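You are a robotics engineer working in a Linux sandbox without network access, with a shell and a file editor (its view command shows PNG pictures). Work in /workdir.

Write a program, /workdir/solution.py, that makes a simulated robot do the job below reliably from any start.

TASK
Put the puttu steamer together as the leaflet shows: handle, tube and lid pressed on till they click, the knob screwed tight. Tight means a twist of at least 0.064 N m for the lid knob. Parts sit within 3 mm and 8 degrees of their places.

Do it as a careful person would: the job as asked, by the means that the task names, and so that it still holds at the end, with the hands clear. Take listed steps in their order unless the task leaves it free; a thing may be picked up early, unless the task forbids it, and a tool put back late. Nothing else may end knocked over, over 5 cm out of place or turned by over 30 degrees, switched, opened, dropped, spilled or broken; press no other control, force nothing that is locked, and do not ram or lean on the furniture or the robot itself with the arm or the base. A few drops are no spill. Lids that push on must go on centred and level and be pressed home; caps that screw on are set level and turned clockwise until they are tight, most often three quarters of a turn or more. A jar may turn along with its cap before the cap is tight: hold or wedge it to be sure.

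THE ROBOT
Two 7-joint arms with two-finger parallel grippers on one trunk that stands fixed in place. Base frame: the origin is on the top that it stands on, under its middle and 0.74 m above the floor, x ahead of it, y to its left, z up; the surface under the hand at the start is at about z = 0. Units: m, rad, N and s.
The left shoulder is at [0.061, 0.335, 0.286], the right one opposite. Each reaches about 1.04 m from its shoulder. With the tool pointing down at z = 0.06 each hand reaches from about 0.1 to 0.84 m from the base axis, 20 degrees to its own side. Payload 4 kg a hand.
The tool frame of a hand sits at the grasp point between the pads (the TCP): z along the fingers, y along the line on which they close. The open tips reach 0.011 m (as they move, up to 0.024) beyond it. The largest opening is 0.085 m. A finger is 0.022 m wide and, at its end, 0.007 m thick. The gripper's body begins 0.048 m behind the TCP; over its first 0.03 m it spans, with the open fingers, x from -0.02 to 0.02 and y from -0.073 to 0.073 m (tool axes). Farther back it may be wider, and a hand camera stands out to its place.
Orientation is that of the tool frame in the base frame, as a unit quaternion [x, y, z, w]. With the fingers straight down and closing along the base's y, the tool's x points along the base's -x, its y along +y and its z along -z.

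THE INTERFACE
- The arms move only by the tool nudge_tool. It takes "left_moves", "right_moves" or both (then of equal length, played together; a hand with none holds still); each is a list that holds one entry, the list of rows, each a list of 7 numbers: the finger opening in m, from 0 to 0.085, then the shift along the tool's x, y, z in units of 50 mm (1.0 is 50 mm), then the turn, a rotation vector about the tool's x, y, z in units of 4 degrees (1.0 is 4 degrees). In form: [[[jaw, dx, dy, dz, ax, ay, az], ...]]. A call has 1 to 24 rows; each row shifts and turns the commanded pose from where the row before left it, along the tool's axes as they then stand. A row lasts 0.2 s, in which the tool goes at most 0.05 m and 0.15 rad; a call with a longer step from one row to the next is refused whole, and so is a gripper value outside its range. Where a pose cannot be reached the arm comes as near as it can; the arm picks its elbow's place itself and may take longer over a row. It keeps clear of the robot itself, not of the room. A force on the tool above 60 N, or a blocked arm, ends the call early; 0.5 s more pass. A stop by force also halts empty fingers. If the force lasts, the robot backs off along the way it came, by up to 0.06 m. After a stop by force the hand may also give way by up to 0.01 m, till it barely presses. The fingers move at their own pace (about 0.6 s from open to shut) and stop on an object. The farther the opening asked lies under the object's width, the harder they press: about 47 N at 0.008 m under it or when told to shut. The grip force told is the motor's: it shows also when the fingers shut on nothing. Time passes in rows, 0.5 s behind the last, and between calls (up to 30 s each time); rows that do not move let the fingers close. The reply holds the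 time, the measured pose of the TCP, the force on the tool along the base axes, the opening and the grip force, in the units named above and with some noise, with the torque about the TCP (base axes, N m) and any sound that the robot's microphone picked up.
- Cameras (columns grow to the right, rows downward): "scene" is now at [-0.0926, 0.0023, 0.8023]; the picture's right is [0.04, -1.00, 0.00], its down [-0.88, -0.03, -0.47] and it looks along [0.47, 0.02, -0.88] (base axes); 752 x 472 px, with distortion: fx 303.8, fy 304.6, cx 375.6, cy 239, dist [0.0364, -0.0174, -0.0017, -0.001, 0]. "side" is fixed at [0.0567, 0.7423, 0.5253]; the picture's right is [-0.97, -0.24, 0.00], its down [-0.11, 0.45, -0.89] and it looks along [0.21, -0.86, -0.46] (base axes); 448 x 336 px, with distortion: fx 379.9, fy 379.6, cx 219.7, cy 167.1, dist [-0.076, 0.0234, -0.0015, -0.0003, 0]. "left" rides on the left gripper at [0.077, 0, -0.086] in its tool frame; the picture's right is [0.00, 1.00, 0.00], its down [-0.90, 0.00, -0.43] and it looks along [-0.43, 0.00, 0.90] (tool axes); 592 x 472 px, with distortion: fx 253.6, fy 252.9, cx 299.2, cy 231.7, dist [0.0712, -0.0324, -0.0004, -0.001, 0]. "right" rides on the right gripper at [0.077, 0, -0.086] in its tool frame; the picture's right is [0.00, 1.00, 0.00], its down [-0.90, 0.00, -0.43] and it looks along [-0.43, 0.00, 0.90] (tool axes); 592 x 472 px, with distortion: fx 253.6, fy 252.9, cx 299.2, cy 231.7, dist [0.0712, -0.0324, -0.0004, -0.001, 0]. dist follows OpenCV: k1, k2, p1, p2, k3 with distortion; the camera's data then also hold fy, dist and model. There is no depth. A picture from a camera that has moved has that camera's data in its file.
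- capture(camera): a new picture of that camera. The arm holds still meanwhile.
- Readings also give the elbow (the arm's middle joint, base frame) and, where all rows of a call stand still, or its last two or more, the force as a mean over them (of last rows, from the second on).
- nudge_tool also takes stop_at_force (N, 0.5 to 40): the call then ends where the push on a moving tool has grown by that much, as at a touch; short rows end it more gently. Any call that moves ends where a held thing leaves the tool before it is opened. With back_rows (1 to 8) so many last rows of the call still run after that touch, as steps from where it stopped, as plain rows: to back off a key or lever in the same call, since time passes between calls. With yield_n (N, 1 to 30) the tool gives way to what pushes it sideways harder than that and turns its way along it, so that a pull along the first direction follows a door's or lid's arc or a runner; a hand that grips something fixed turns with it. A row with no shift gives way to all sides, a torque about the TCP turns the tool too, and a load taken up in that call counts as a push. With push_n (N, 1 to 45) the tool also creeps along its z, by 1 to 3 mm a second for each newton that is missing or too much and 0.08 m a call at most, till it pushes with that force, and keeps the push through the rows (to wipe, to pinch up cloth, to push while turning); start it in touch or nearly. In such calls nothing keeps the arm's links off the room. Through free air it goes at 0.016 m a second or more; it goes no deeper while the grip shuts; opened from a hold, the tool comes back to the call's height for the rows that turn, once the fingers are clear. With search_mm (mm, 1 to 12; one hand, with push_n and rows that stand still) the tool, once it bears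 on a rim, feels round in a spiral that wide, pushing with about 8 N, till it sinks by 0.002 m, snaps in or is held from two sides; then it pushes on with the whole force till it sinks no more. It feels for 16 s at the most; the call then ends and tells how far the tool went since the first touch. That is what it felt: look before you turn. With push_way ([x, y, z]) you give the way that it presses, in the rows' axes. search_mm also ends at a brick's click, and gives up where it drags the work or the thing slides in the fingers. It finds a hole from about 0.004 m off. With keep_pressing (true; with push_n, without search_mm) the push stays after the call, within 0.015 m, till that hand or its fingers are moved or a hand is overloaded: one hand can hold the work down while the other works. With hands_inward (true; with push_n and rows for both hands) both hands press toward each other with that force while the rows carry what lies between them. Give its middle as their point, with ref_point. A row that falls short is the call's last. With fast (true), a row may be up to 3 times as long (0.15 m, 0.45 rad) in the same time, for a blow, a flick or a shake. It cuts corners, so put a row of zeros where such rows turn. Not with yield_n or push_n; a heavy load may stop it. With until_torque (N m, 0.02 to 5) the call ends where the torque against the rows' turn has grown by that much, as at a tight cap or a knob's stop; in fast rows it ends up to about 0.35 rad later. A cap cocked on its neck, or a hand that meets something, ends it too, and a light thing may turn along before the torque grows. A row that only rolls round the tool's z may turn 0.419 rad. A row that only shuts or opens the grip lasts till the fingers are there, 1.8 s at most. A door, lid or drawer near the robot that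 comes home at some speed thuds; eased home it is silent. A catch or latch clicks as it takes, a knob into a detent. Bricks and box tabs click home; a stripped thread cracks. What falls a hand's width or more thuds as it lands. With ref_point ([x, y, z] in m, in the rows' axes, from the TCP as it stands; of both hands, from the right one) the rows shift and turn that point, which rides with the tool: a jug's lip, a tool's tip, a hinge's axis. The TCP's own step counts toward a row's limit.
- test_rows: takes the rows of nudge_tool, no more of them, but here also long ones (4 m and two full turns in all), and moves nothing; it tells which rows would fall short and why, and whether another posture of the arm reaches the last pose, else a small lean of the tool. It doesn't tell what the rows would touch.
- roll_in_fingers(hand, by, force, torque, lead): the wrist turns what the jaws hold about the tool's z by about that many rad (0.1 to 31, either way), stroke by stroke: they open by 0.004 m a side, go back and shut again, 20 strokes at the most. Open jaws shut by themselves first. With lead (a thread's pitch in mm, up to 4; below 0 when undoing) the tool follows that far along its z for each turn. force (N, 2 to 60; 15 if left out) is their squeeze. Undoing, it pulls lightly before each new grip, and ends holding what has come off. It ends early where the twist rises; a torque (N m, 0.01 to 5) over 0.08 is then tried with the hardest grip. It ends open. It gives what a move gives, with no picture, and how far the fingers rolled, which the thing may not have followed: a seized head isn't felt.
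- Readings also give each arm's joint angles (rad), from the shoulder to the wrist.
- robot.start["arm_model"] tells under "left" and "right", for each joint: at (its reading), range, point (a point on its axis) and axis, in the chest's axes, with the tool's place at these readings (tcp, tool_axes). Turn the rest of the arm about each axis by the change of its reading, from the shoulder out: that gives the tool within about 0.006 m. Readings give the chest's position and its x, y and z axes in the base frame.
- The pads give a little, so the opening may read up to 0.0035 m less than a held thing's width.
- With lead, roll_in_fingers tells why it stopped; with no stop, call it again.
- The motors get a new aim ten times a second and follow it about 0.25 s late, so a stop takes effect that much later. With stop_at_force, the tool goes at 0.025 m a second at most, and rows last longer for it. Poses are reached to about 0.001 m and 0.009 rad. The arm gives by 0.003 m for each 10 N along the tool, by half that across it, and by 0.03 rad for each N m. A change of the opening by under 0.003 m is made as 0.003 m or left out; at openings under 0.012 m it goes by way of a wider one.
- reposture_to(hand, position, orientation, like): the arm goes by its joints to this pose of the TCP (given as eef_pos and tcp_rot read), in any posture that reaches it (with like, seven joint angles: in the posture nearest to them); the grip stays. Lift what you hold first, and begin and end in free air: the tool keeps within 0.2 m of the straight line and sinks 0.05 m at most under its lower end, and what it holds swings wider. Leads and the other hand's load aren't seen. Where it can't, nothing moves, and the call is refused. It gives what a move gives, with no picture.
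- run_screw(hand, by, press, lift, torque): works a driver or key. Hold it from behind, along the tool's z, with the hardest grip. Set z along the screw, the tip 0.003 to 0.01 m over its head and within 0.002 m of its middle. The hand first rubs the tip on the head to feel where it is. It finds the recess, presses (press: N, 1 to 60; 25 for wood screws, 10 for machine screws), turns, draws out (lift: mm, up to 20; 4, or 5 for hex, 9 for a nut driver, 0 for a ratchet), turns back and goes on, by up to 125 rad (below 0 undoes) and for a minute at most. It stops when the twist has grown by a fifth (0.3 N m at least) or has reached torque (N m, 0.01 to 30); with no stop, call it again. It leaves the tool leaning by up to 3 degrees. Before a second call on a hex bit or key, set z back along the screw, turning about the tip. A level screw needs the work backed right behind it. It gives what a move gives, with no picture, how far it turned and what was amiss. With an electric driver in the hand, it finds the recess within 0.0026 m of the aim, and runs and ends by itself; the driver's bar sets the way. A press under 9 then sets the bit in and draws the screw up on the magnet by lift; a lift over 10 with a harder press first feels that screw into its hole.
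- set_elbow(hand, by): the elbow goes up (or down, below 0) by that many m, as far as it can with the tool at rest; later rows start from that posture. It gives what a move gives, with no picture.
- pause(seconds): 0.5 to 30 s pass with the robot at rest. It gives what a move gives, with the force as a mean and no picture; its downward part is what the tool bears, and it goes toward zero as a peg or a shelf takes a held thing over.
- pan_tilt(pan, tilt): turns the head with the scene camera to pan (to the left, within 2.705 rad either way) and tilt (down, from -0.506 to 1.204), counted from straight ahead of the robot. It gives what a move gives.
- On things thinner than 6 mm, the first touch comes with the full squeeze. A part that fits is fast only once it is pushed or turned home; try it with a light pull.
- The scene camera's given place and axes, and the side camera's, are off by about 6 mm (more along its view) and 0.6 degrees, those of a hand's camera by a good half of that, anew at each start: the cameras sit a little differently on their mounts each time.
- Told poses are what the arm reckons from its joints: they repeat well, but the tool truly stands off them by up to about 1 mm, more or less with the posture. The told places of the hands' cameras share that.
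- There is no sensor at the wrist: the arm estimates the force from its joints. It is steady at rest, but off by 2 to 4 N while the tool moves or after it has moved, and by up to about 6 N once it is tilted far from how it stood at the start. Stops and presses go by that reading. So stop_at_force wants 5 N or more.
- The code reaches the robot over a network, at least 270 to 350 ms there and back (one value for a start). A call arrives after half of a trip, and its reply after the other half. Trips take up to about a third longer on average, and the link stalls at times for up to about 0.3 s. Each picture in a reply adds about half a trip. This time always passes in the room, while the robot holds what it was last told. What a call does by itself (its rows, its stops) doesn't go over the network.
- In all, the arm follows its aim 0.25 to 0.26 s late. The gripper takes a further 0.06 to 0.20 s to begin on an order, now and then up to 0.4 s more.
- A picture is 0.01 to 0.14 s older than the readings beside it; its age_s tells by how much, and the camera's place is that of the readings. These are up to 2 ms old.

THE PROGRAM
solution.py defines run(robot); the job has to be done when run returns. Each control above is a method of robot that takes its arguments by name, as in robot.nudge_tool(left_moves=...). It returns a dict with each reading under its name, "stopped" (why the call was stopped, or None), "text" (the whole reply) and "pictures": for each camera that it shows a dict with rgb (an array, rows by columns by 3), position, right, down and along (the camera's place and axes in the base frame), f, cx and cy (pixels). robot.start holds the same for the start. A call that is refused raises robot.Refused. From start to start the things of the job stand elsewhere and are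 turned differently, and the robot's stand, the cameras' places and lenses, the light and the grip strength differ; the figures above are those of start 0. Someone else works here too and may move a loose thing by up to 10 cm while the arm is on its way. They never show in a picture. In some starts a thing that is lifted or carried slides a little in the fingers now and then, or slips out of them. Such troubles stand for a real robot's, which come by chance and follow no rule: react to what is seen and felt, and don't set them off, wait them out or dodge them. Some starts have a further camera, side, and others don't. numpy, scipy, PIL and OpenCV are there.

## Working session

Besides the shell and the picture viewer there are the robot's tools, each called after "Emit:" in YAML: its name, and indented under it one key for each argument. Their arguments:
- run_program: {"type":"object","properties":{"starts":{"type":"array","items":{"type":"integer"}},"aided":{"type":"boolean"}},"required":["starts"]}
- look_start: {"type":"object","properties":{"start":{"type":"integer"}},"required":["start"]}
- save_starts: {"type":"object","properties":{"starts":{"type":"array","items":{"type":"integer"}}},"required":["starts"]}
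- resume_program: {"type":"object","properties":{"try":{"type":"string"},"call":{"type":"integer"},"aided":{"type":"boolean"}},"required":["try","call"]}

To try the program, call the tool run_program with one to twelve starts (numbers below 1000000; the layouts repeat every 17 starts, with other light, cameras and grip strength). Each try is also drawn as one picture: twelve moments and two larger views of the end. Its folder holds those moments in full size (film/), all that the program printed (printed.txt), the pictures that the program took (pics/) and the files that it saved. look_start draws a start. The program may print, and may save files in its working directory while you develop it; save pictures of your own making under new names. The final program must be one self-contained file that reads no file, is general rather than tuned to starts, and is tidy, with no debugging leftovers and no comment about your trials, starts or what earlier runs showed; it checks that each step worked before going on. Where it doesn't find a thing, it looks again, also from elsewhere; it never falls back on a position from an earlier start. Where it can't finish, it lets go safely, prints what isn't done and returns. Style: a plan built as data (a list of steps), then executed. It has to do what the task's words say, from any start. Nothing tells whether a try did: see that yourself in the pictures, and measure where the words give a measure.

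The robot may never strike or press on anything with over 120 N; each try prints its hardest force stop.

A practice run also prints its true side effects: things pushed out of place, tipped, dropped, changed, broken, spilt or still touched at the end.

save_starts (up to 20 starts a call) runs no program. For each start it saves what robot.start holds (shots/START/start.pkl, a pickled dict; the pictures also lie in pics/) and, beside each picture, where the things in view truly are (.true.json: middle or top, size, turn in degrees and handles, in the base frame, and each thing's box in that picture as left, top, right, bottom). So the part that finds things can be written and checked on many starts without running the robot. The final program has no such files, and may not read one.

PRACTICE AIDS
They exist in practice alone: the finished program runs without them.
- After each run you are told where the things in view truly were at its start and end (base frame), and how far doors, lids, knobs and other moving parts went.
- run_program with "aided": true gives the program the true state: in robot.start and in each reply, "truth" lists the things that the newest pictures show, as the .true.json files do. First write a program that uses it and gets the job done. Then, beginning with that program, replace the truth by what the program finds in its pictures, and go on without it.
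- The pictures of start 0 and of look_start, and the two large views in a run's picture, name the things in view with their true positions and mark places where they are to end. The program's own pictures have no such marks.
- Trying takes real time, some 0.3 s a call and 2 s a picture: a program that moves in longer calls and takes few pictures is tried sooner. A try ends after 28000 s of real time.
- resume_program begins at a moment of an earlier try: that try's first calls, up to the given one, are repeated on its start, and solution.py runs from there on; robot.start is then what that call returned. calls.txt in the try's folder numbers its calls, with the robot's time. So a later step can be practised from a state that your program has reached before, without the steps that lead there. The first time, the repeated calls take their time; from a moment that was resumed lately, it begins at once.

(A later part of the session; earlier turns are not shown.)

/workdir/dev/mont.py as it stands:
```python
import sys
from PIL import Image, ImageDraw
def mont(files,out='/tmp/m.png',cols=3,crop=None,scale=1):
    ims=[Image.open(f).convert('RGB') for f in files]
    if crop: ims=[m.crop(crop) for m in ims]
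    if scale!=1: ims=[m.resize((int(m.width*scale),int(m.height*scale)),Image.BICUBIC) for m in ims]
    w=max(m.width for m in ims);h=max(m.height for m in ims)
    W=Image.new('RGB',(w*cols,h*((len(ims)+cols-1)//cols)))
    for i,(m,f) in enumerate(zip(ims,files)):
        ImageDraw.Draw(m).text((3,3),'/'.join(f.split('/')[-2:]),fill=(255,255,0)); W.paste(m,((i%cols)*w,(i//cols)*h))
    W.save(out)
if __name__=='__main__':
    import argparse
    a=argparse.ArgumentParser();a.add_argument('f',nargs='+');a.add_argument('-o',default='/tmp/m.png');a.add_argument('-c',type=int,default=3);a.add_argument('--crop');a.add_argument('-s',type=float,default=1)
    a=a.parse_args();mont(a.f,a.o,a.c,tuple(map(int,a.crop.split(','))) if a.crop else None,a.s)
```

View /tmp/m0.png

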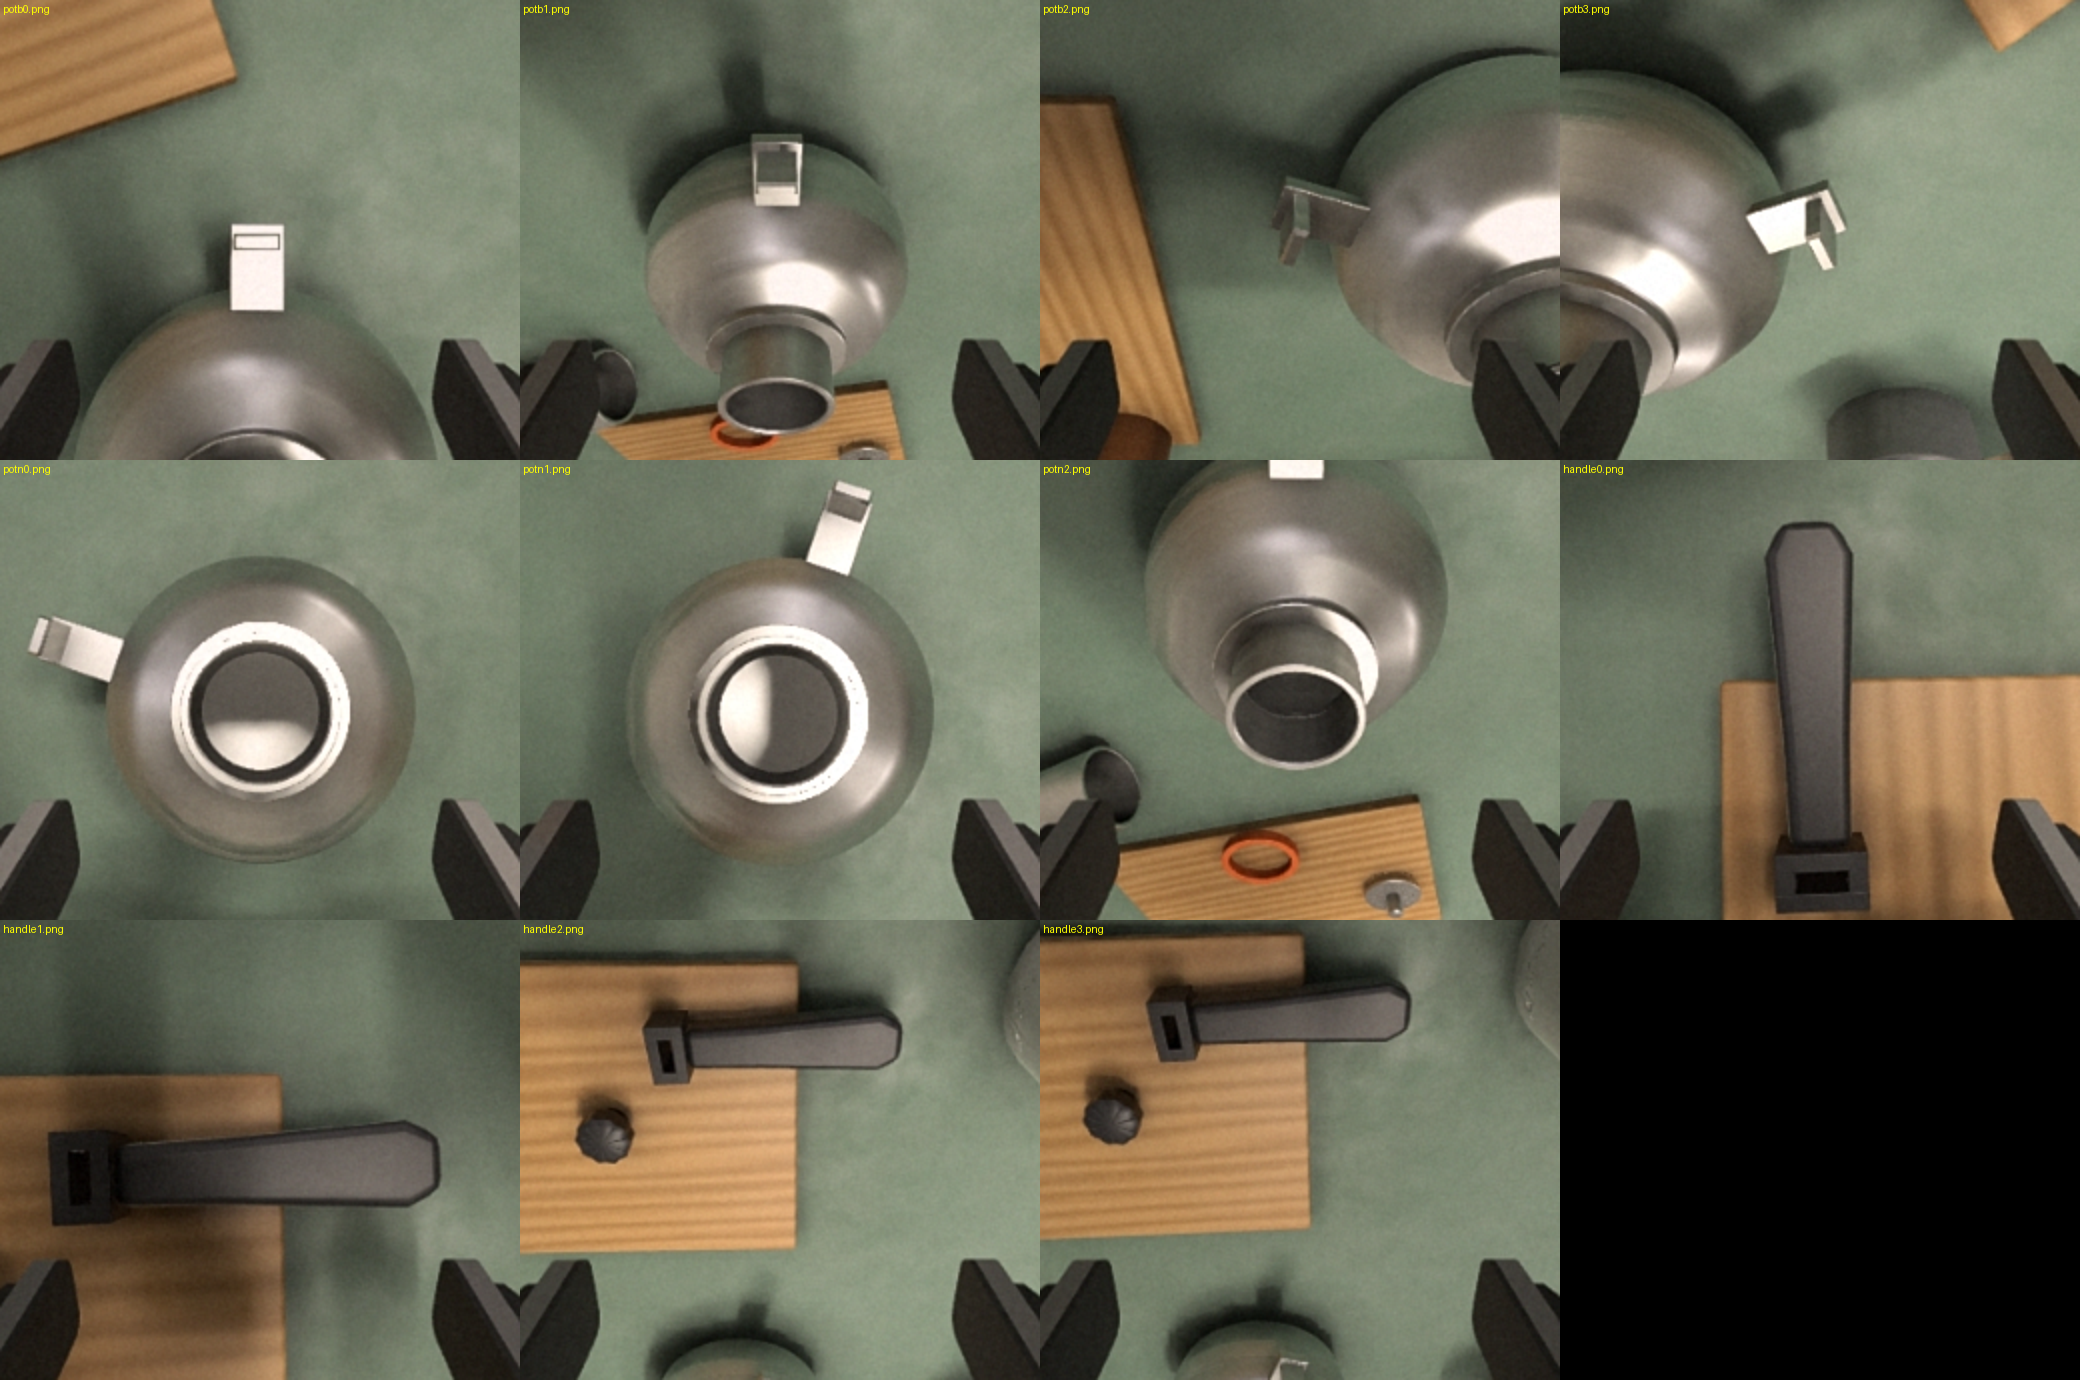

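View /tmp/m1.png

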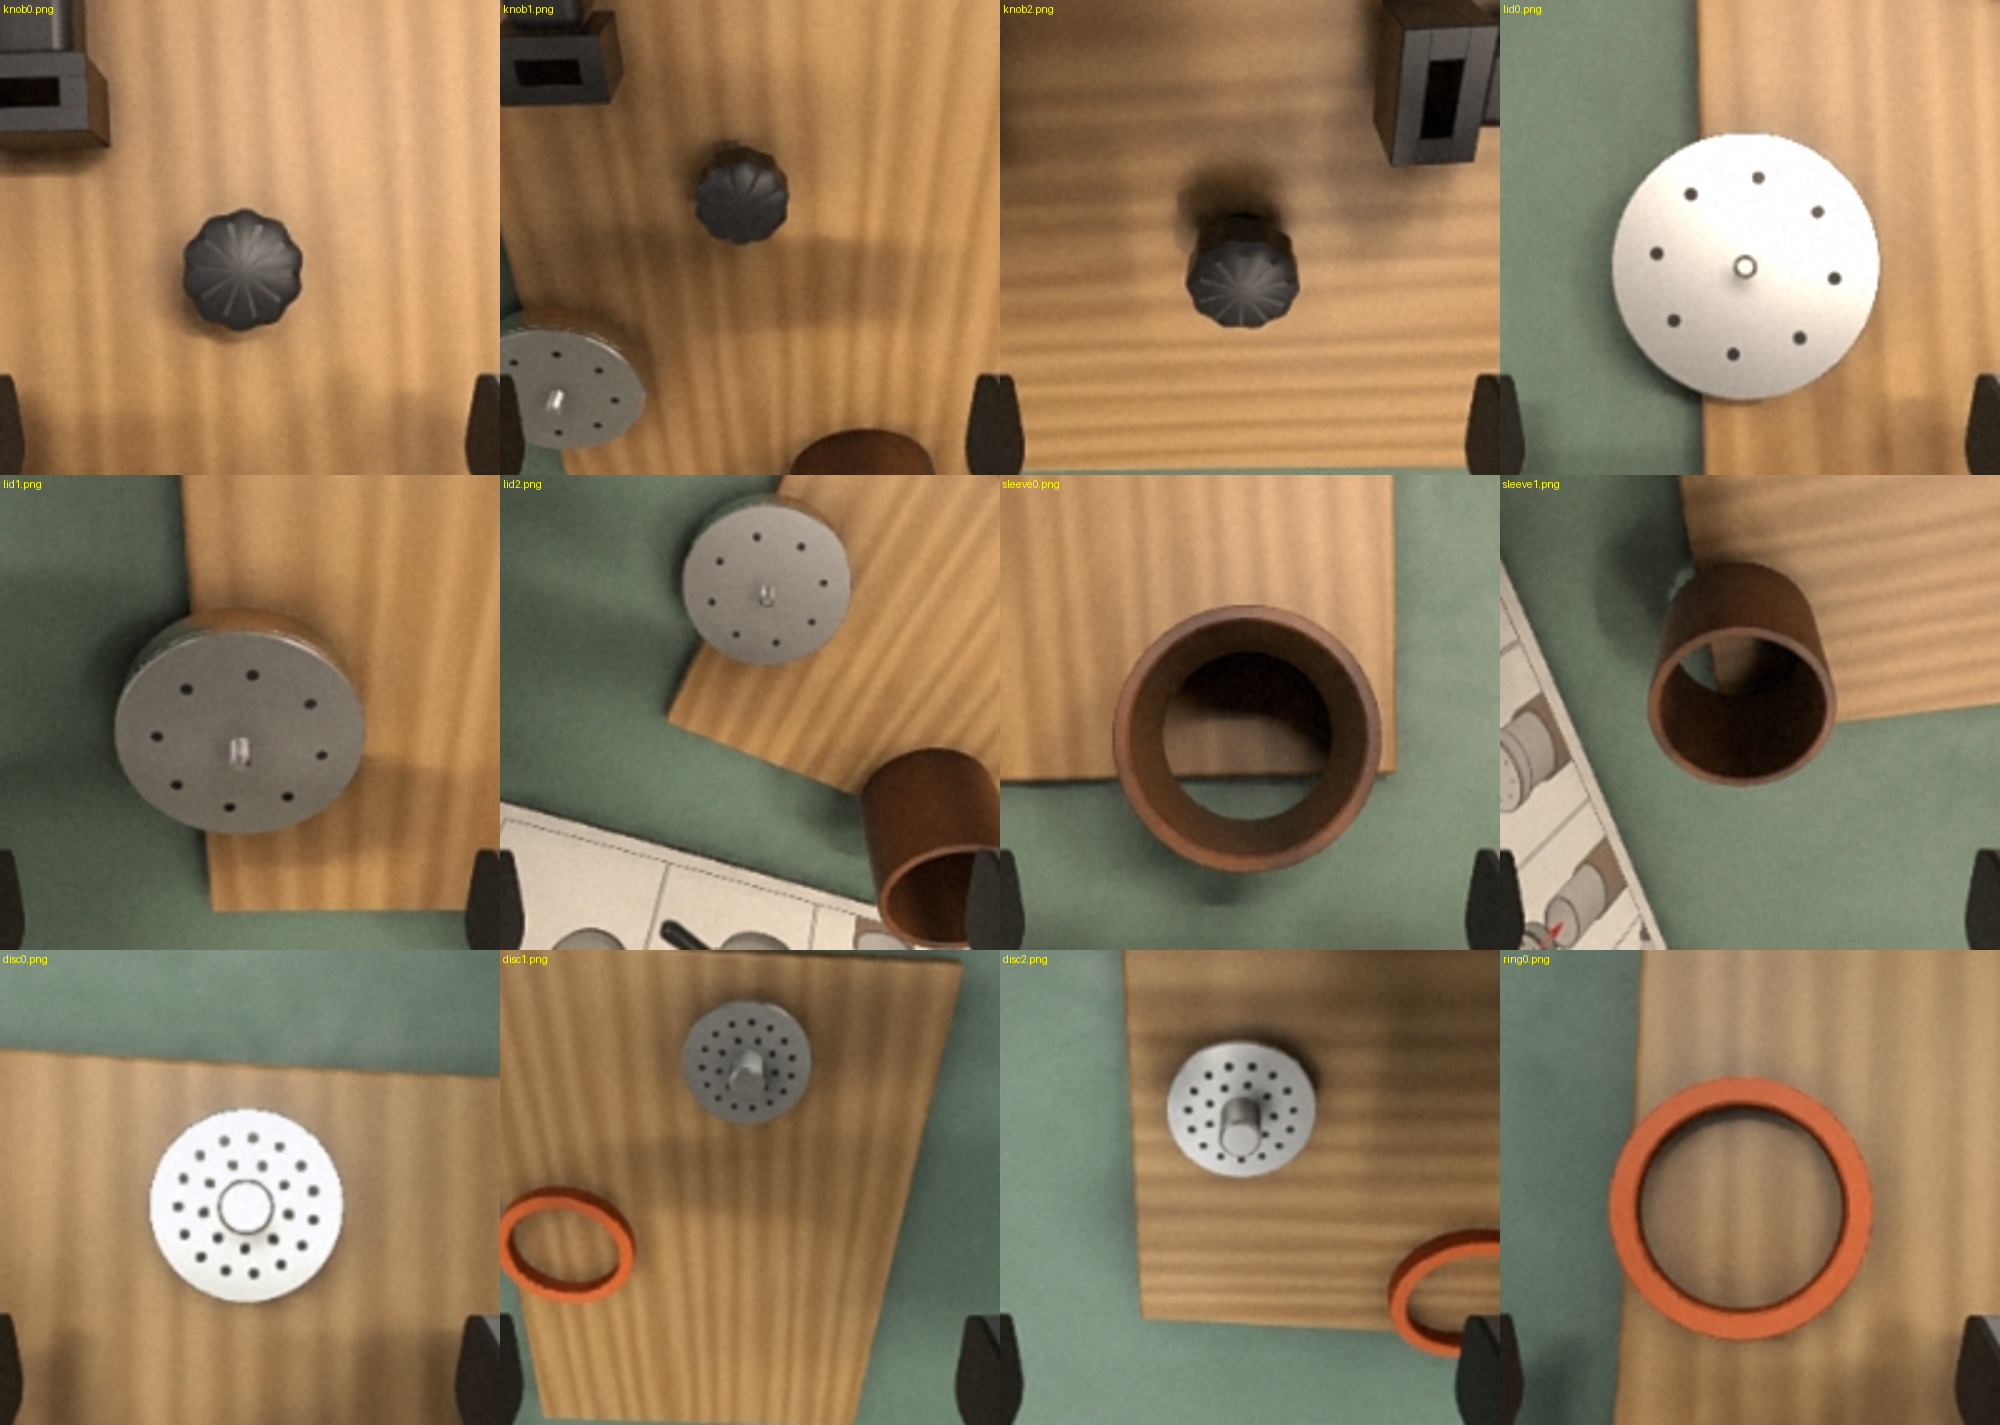

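View /workdir/runs/003_start0/film.png

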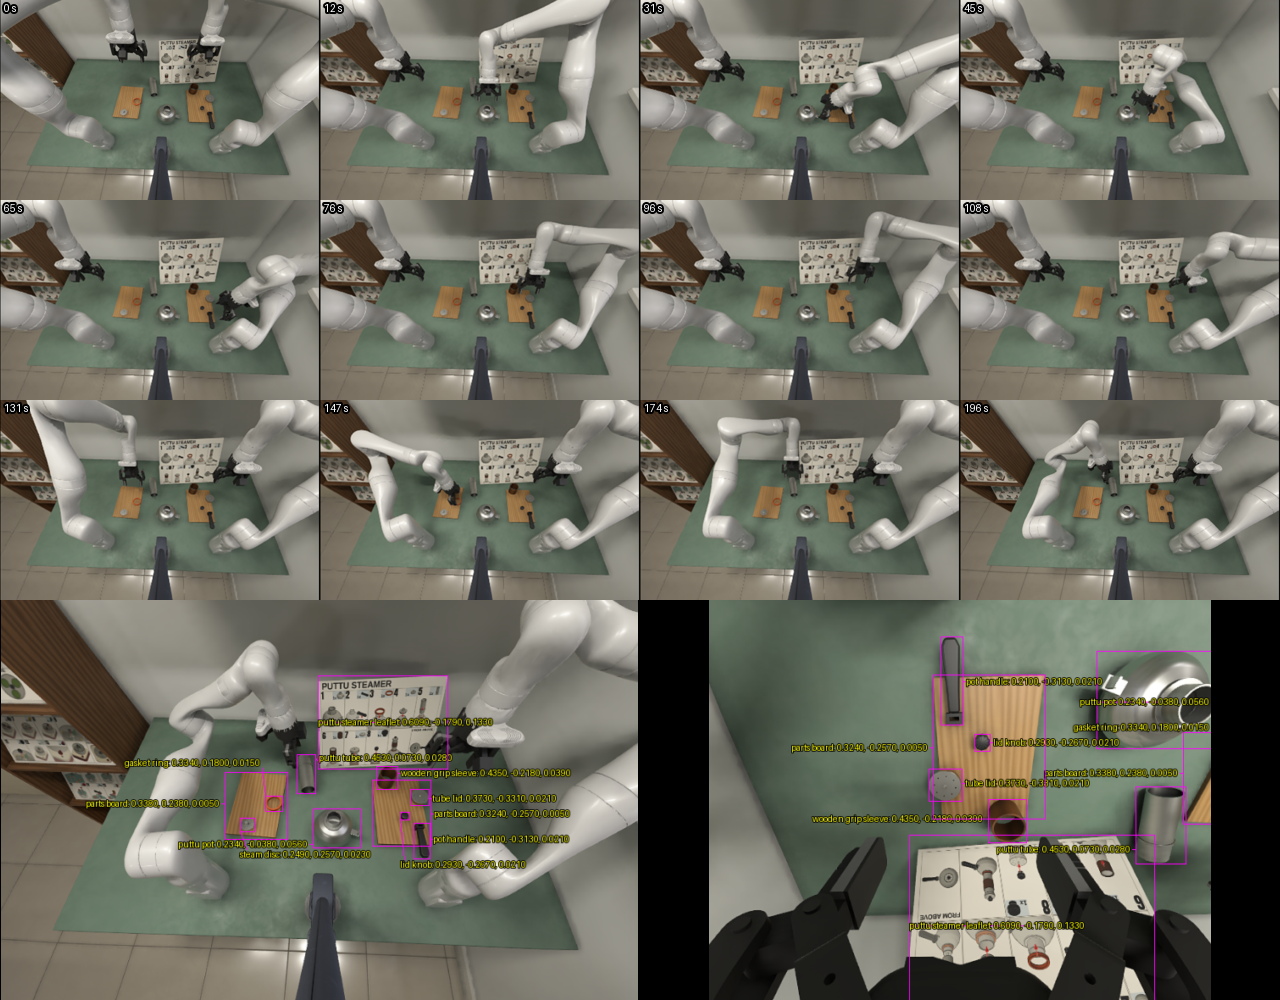

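```bash
cd /workdir; python3 dev/mont.py $(for i in 0 1 2 3 4 5 6 7 8 9 10 11 12 13 14 15 16; do echo shots/$i/pics/000_scene.png; done) -c 4 -s 0.68 -o /tmp/m0.png; python3 dev/mont.py $(for i in 0 1 2 3 4 5 6 7 8 9 10 11 12 13 14 15 16; do echo shots/$i/pics/000_side.png; done) -c 5 -s 0.9 -o /tmp/m1.png; head -1 runs/003_start0/printed.txt | cut -c1-600
```

```text
[{'name': 'puttu pot', 'centre': [0.234, -0.038, 0.056], 'size': [0.153, 0.13, 0.112], 'yaw': -108.0, 'tilt': 0, 'foot_top_z': [0.0, 0.112]}, {'name': 'gasket ring', 'centre': [0.334, 0.18, 0.015], 'size': [0.058, 0.058, 0.009], 'yaw': 72.0, 'tilt': 0, 'foot_top_z': [0.01, 0.019]}, {'name': 'steam disc', 'centre': [0.249, 0.257, 0.023], 'size': [0.045, 0.045, 0.025], 'yaw': -41.0, 'tilt': 0, 'foot_top_z': [0.01, 0.035]}, {'name': 'wooden grip sleeve', 'centre': [0.435, -0.218, 0.039], 'size': [0.06, 0.06, 0.058], 'yaw': 47.0, 'tilt': 0, 'foot_top_z': [0.01, 0.068]}, {'name': 'puttu tube', 'cen
```

View /tmp/m0.png

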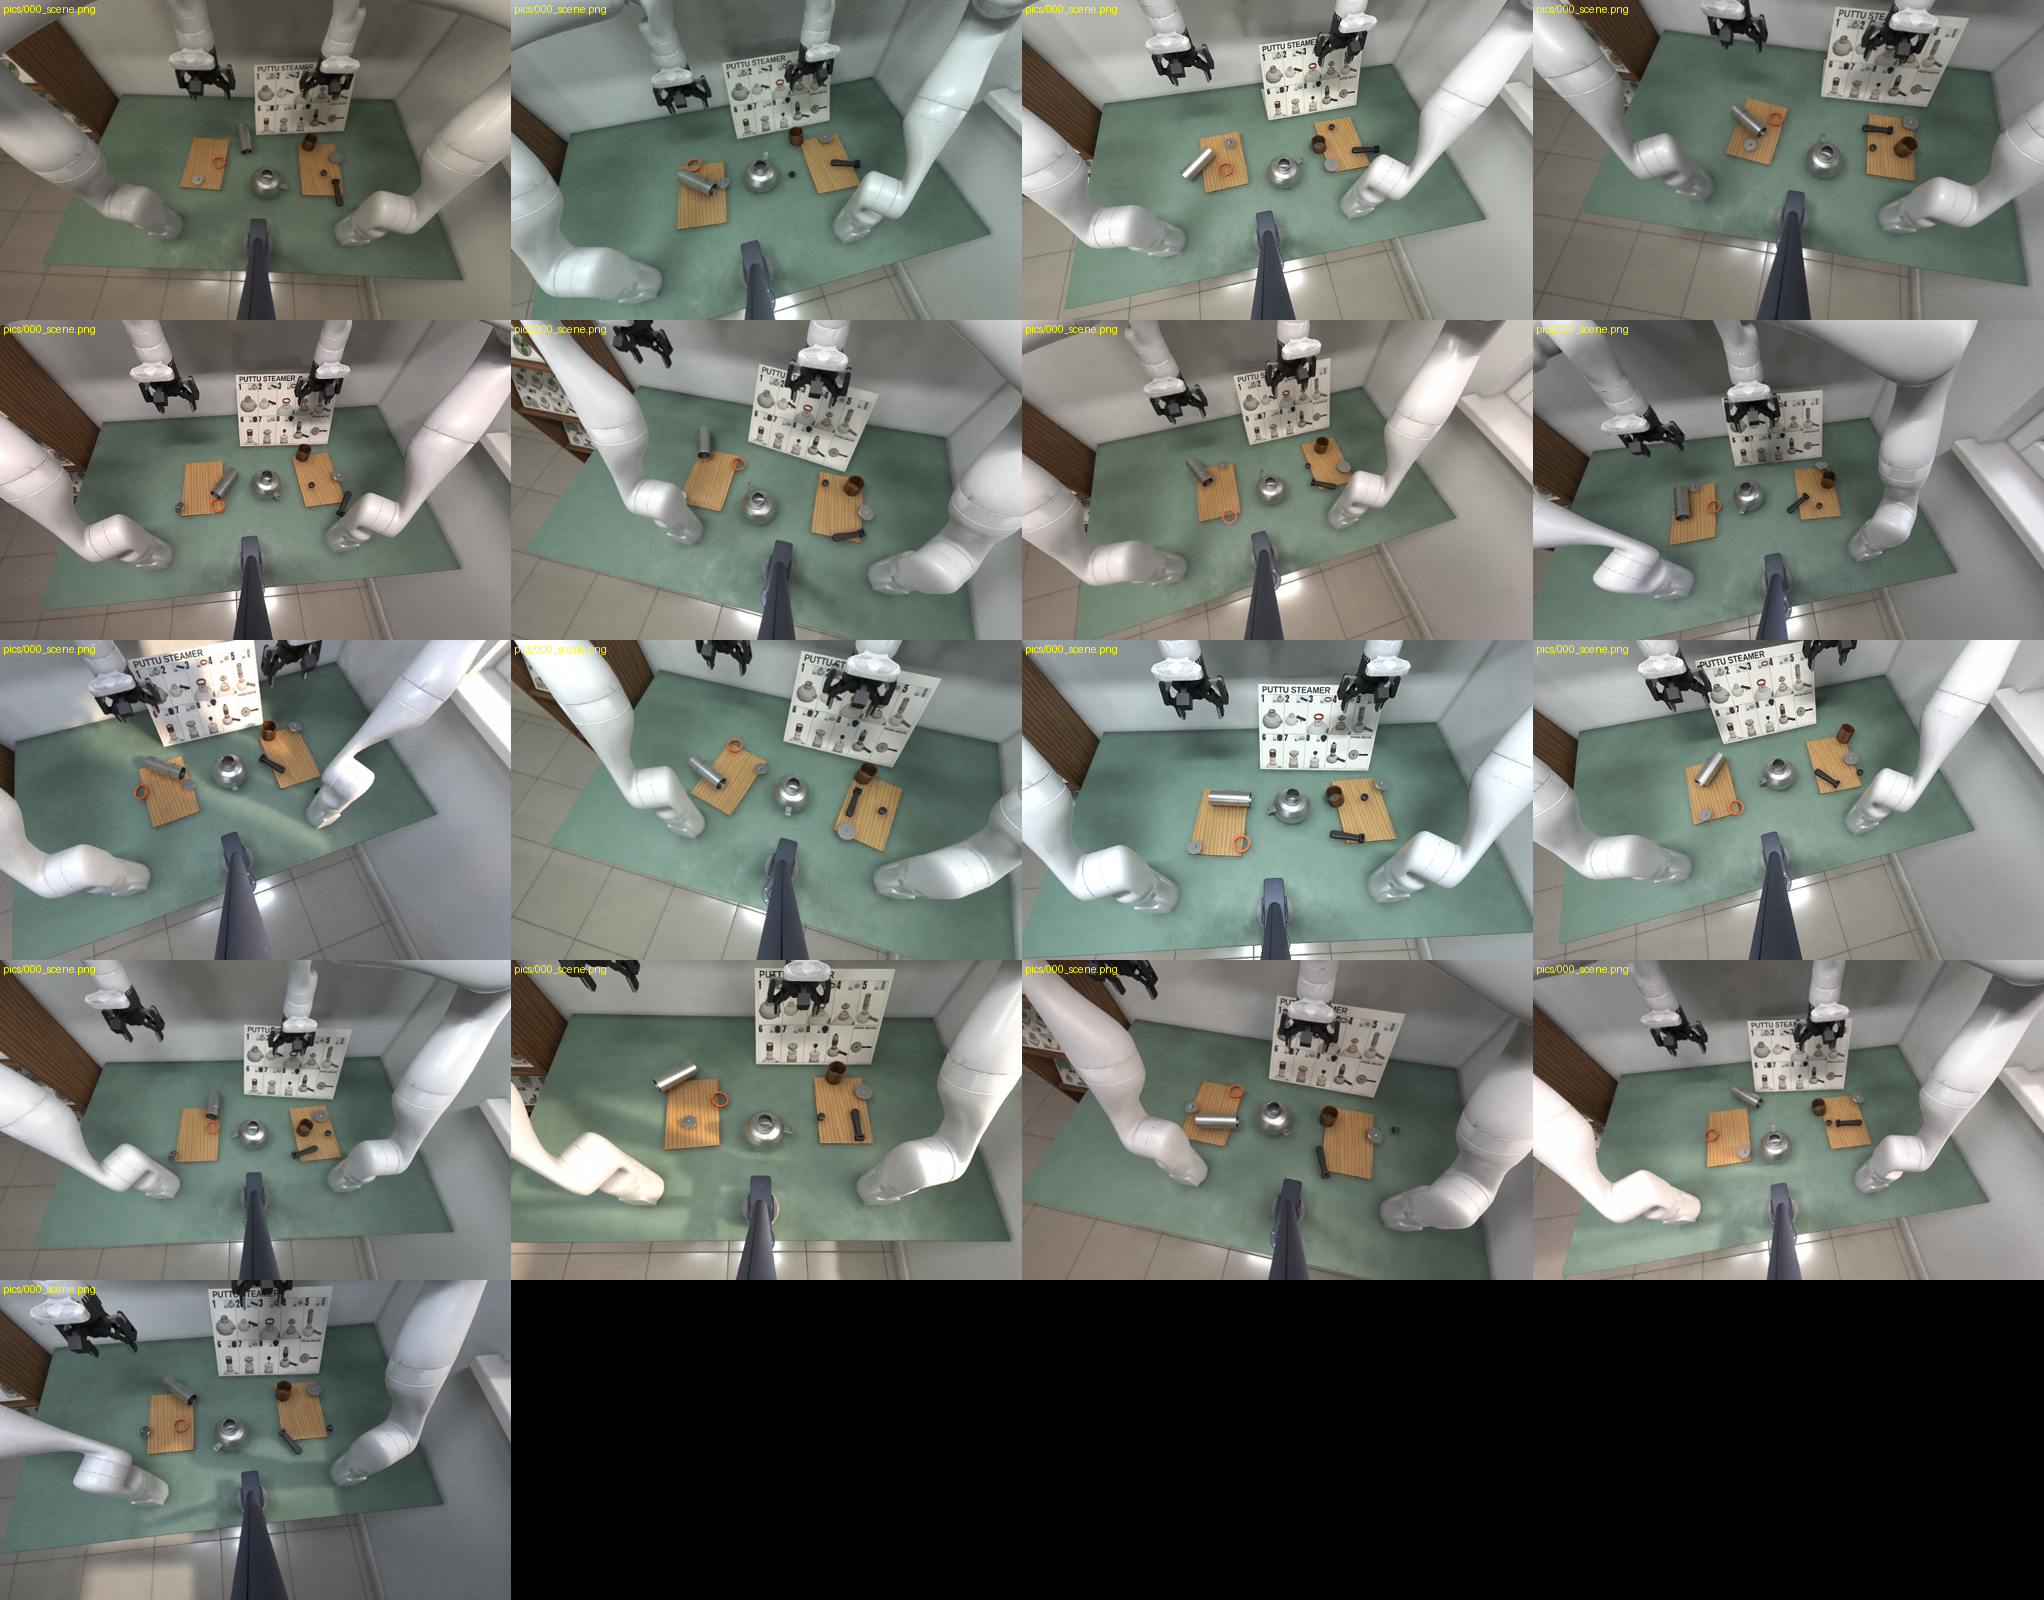

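View /tmp/m1.png

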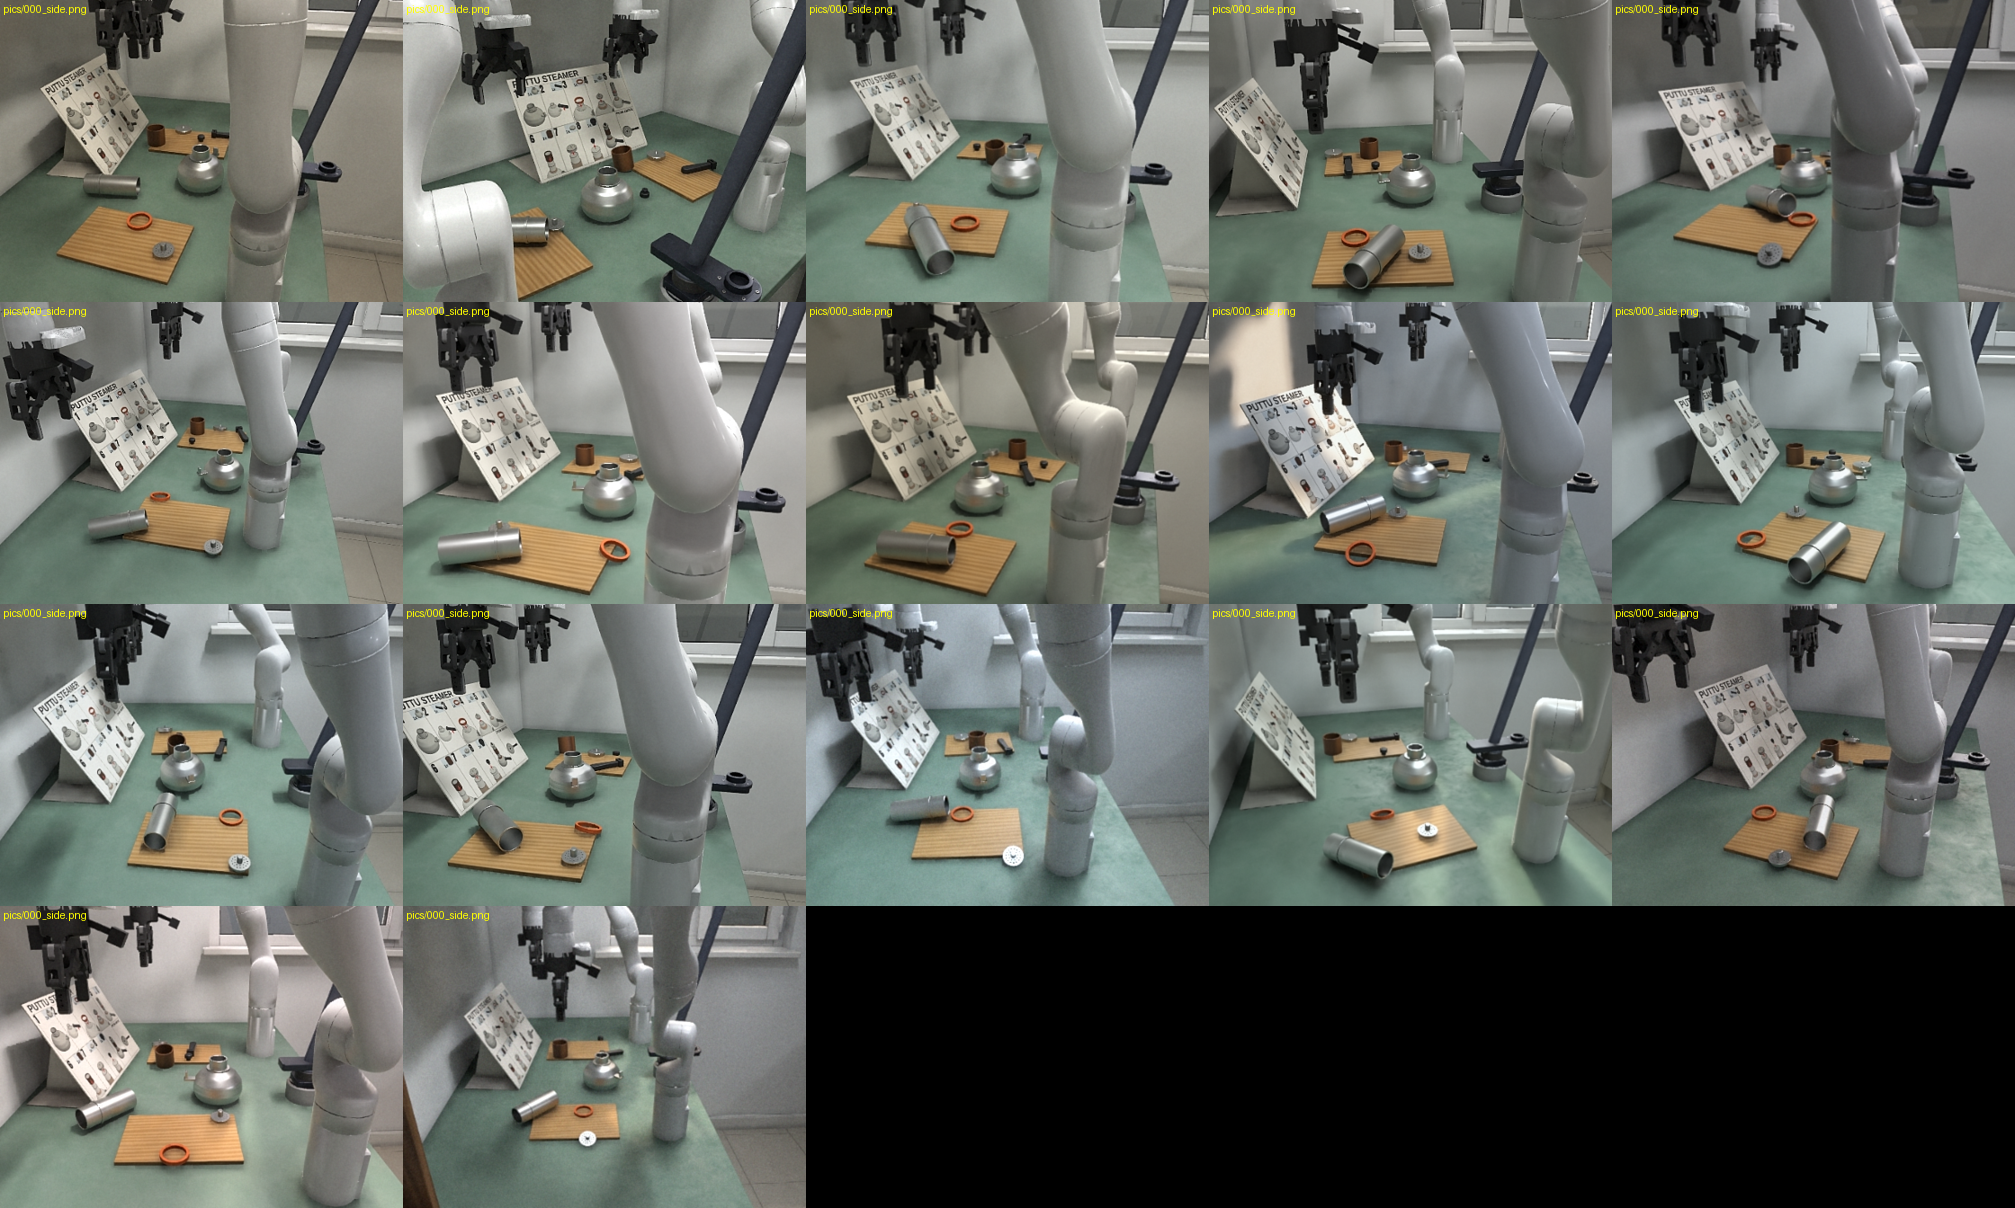

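```bash
cd /workdir
python3 - <<'EOF'
import pickle,numpy as np,cv2
from scipy.spatial.transform import Rotation as Rot
np.set_printoptions(precision=4,suppress=True,linewidth=200)
for i in range(17):
    s=pickle.load(open(f'shots/{i}/start.pkl','rb'))
    o=[]
    for h in ('left','right'):
        p=s['pictures'][h];R=Rot.from_quat(s[h+'_tcp_rot']).as_matrix()
        o.append((R.T@(p['position']-s[h+'_eef_pos']),R.T@p['along'],p['f'],p['cx'],p['cy'],p['rgb'].shape[:2]))
    p=s['pictures']['scene']
    print(i,*o[0],'|',*o[1],p['f'],p['dist'])
    # table extent
EOF
python3 dev/mont.py $(for i in 0 1 2 3 4 5 6 7 8 9 10 11 12 13 14 15 16; do echo shots/$i/pics/000_left.png; done) -c 5 -s 0.68 -o /tmp/m0.png
```

```text
0 [ 0.0782 -0.0005 -0.0868] [-0.4317  0.0009  0.902 ] 253.6 299.2 231.7 (472, 592) | [ 0.0772  0.     -0.0862] [-0.4306  0.0012  0.9026] 253.6 299.2 231.7 (472, 592) 303.8 [ 0.0364 -0.0174 -0.0017 -0.001   0.    ]
1 [ 0.0781  0.0002 -0.0869] [-0.4299 -0.0007  0.903 ] 253.6 299.2 231.7 (472, 592) | [ 0.0774  0.0004 -0.086 ] [-0.4308 -0.0014  0.9024] 253.6 299.2 231.7 (472, 592) 345.5 [ 0.0364 -0.0174 -0.0017 -0.001   0.    ]
2 [ 0.0775 -0.0016 -0.0869] [-0.4308 -0.0002  0.9025] 253.6 299.2 231.7 (472, 592) | [ 0.0772 -0.0001 -0.0861] [-0.4312 -0.0001  0.9022] 253.6 299.2 231.7 (472, 592) 321.0 [ 0.0364 -0.0174 -0.0017 -0.001   0.    ]
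3 [ 0.0755  0.0006 -0.0867] [-0.4305  0.      0.9025] 253.6 299.2 231.7 (472, 592) | [ 0.0763  0.0002 -0.0861] [-0.4303 -0.0002  0.9026] 253.6 299.2 231.7 (472, 592) 344.3 [ 0.0364 -0.0174 -0.0017 -0.001   0.    ]
4 [ 0.0749  0.0003 -0.0854] [-0.4309  0.      0.9024] 253.6 299.2 231.7 (472, 592) | [ 0.0765  0.0001 -0.086 ] [-0.4303 -0.0001  0.9026] 253.6 299.2 231.7 (472, 592) 301.2 [ 0.0364 -0.0174 -0.0017 -0.001   0.    ]
5 [ 0.0754 -0.0015 -0.0869] [-0.4314  0.0022  0.9022] 253.6 299.2 231.7 (472, 592) | [ 0.0766 -0.0005 -0.086 ] [-0.43    0.0024  0.9029] 253.6 299.2 231.7 (472, 592) 339.6 [ 0.0364 -0.0174 -0.0017 -0.001   0.    ]
6 [ 0.0777  0.0012 -0.0865] [-0.4306 -0.0012  0.9025] 253.6 299.2 231.7 (472, 592) | [ 0.0767  0.0004 -0.0863] [-0.43    0.0009  0.9029] 253.6 299.2 231.7 (472, 592) 290.7 [ 0.0364 -0.0174 -0.0017 -0.001   0.    ]
7 [ 0.077  -0.0014 -0.0866] [-0.4304  0.0009  0.9027] 253.6 299.2 231.7 (472, 592) | [ 0.0771 -0.0002 -0.0858] [-0.4317  0.0003  0.902 ] 253.6 299.2 231.7 (472, 592) 306.3 [ 0.0364 -0.0174 -0.0017 -0.001   0.    ]
8 [ 0.0759 -0.0012 -0.0865] [-0.4312 -0.0011  0.9023] 253.6 299.2 231.7 (472, 592) | [ 0.0768 -0.0004 -0.0861] [-0.4313 -0.0018  0.9022] 253.6 299.2 231.7 (472, 592) 340.5 [ 0.0364 -0.0174 -0.0017 -0.001   0.    ]
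9 [ 0.0775  0.0015 -0.0864] [-0.4304 -0.0009  0.9027] 253.6 299.2 231.7 (472, 592) | [ 0.0767  0.0004 -0.0859] [-0.4304 -0.0006  0.9026] 253.6 299.2 231.7 (472, 592) 352.6 [ 0.0364 -0.0174 -0.0017 -0.001   0.    ]
10 [ 0.0749  0.0003 -0.0867] [-0.4302  0.0008  0.9028] 253.6 299.2 231.7 (472, 592) | [ 0.0763  0.0001 -0.0859] [-0.4307  0.0019  0.9025] 253.6 299.2 231.7 (472, 592) 373.9 [ 0.0364 -0.0174 -0.0017 -0.001   0.    ]
11 [ 0.0777  0.0016 -0.087 ] [-0.4298  0.0003  0.9029] 253.6 299.2 231.7 (472, 592) | [ 0.0769  0.0005 -0.086 ] [-0.4298  0.0006  0.9029] 253.6 299.2 231.7 (472, 592) 318.7 [ 0.0364 -0.0174 -0.0017 -0.001   0.    ]
12 [ 0.0773  0.0015 -0.0869] [-0.4284  0.0004  0.9037] 253.6 299.2 231.7 (472, 592) | [ 0.077   0.0007 -0.0859] [-0.4292  0.0004  0.9032] 253.6 299.2 231.7 (472, 592) 298.8 [ 0.0364 -0.0174 -0.0017 -0.001   0.    ]
13 [ 0.0755 -0.0003 -0.087 ] [-0.43   -0.0018  0.9028] 253.6 299.2 231.7 (472, 592) | [ 0.0764 -0.0001 -0.0859] [-0.4304 -0.0013  0.9026] 253.6 299.2 231.7 (472, 592) 389.3 [ 0.0364 -0.0174 -0.0017 -0.001   0.    ]
14 [ 0.0758  0.0011 -0.0868] [-0.4306 -0.001   0.9026] 253.6 299.2 231.7 (472, 592) | [ 0.076   0.     -0.0859] [-0.431  -0.0011  0.9024] 253.6 299.2 231.7 (472, 592) 353.1 [ 0.0364 -0.0174 -0.0017 -0.001   0.    ]
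15 [ 0.0755  0.0009 -0.0868] [-0.4314 -0.0002  0.9021] 253.6 299.2 231.7 (472, 592) | [ 0.0766 -0.0002 -0.0861] [-0.4314  0.0008  0.9022] 253.6 299.2 231.7 (472, 592) 307.3 [ 0.0364 -0.0174 -0.0017 -0.001   0.    ]
16 [ 0.0777 -0.0013 -0.0868] [-0.4294 -0.0006  0.9031] 253.6 299.2 231.7 (472, 592) | [ 0.0771 -0.     -0.0861] [-0.429  -0.0003  0.9033] 253.6 299.2 231.7 (472, 592) 337.1 [ 0.0364 -0.0174 -0.0017 -0.001   0.    ]
```

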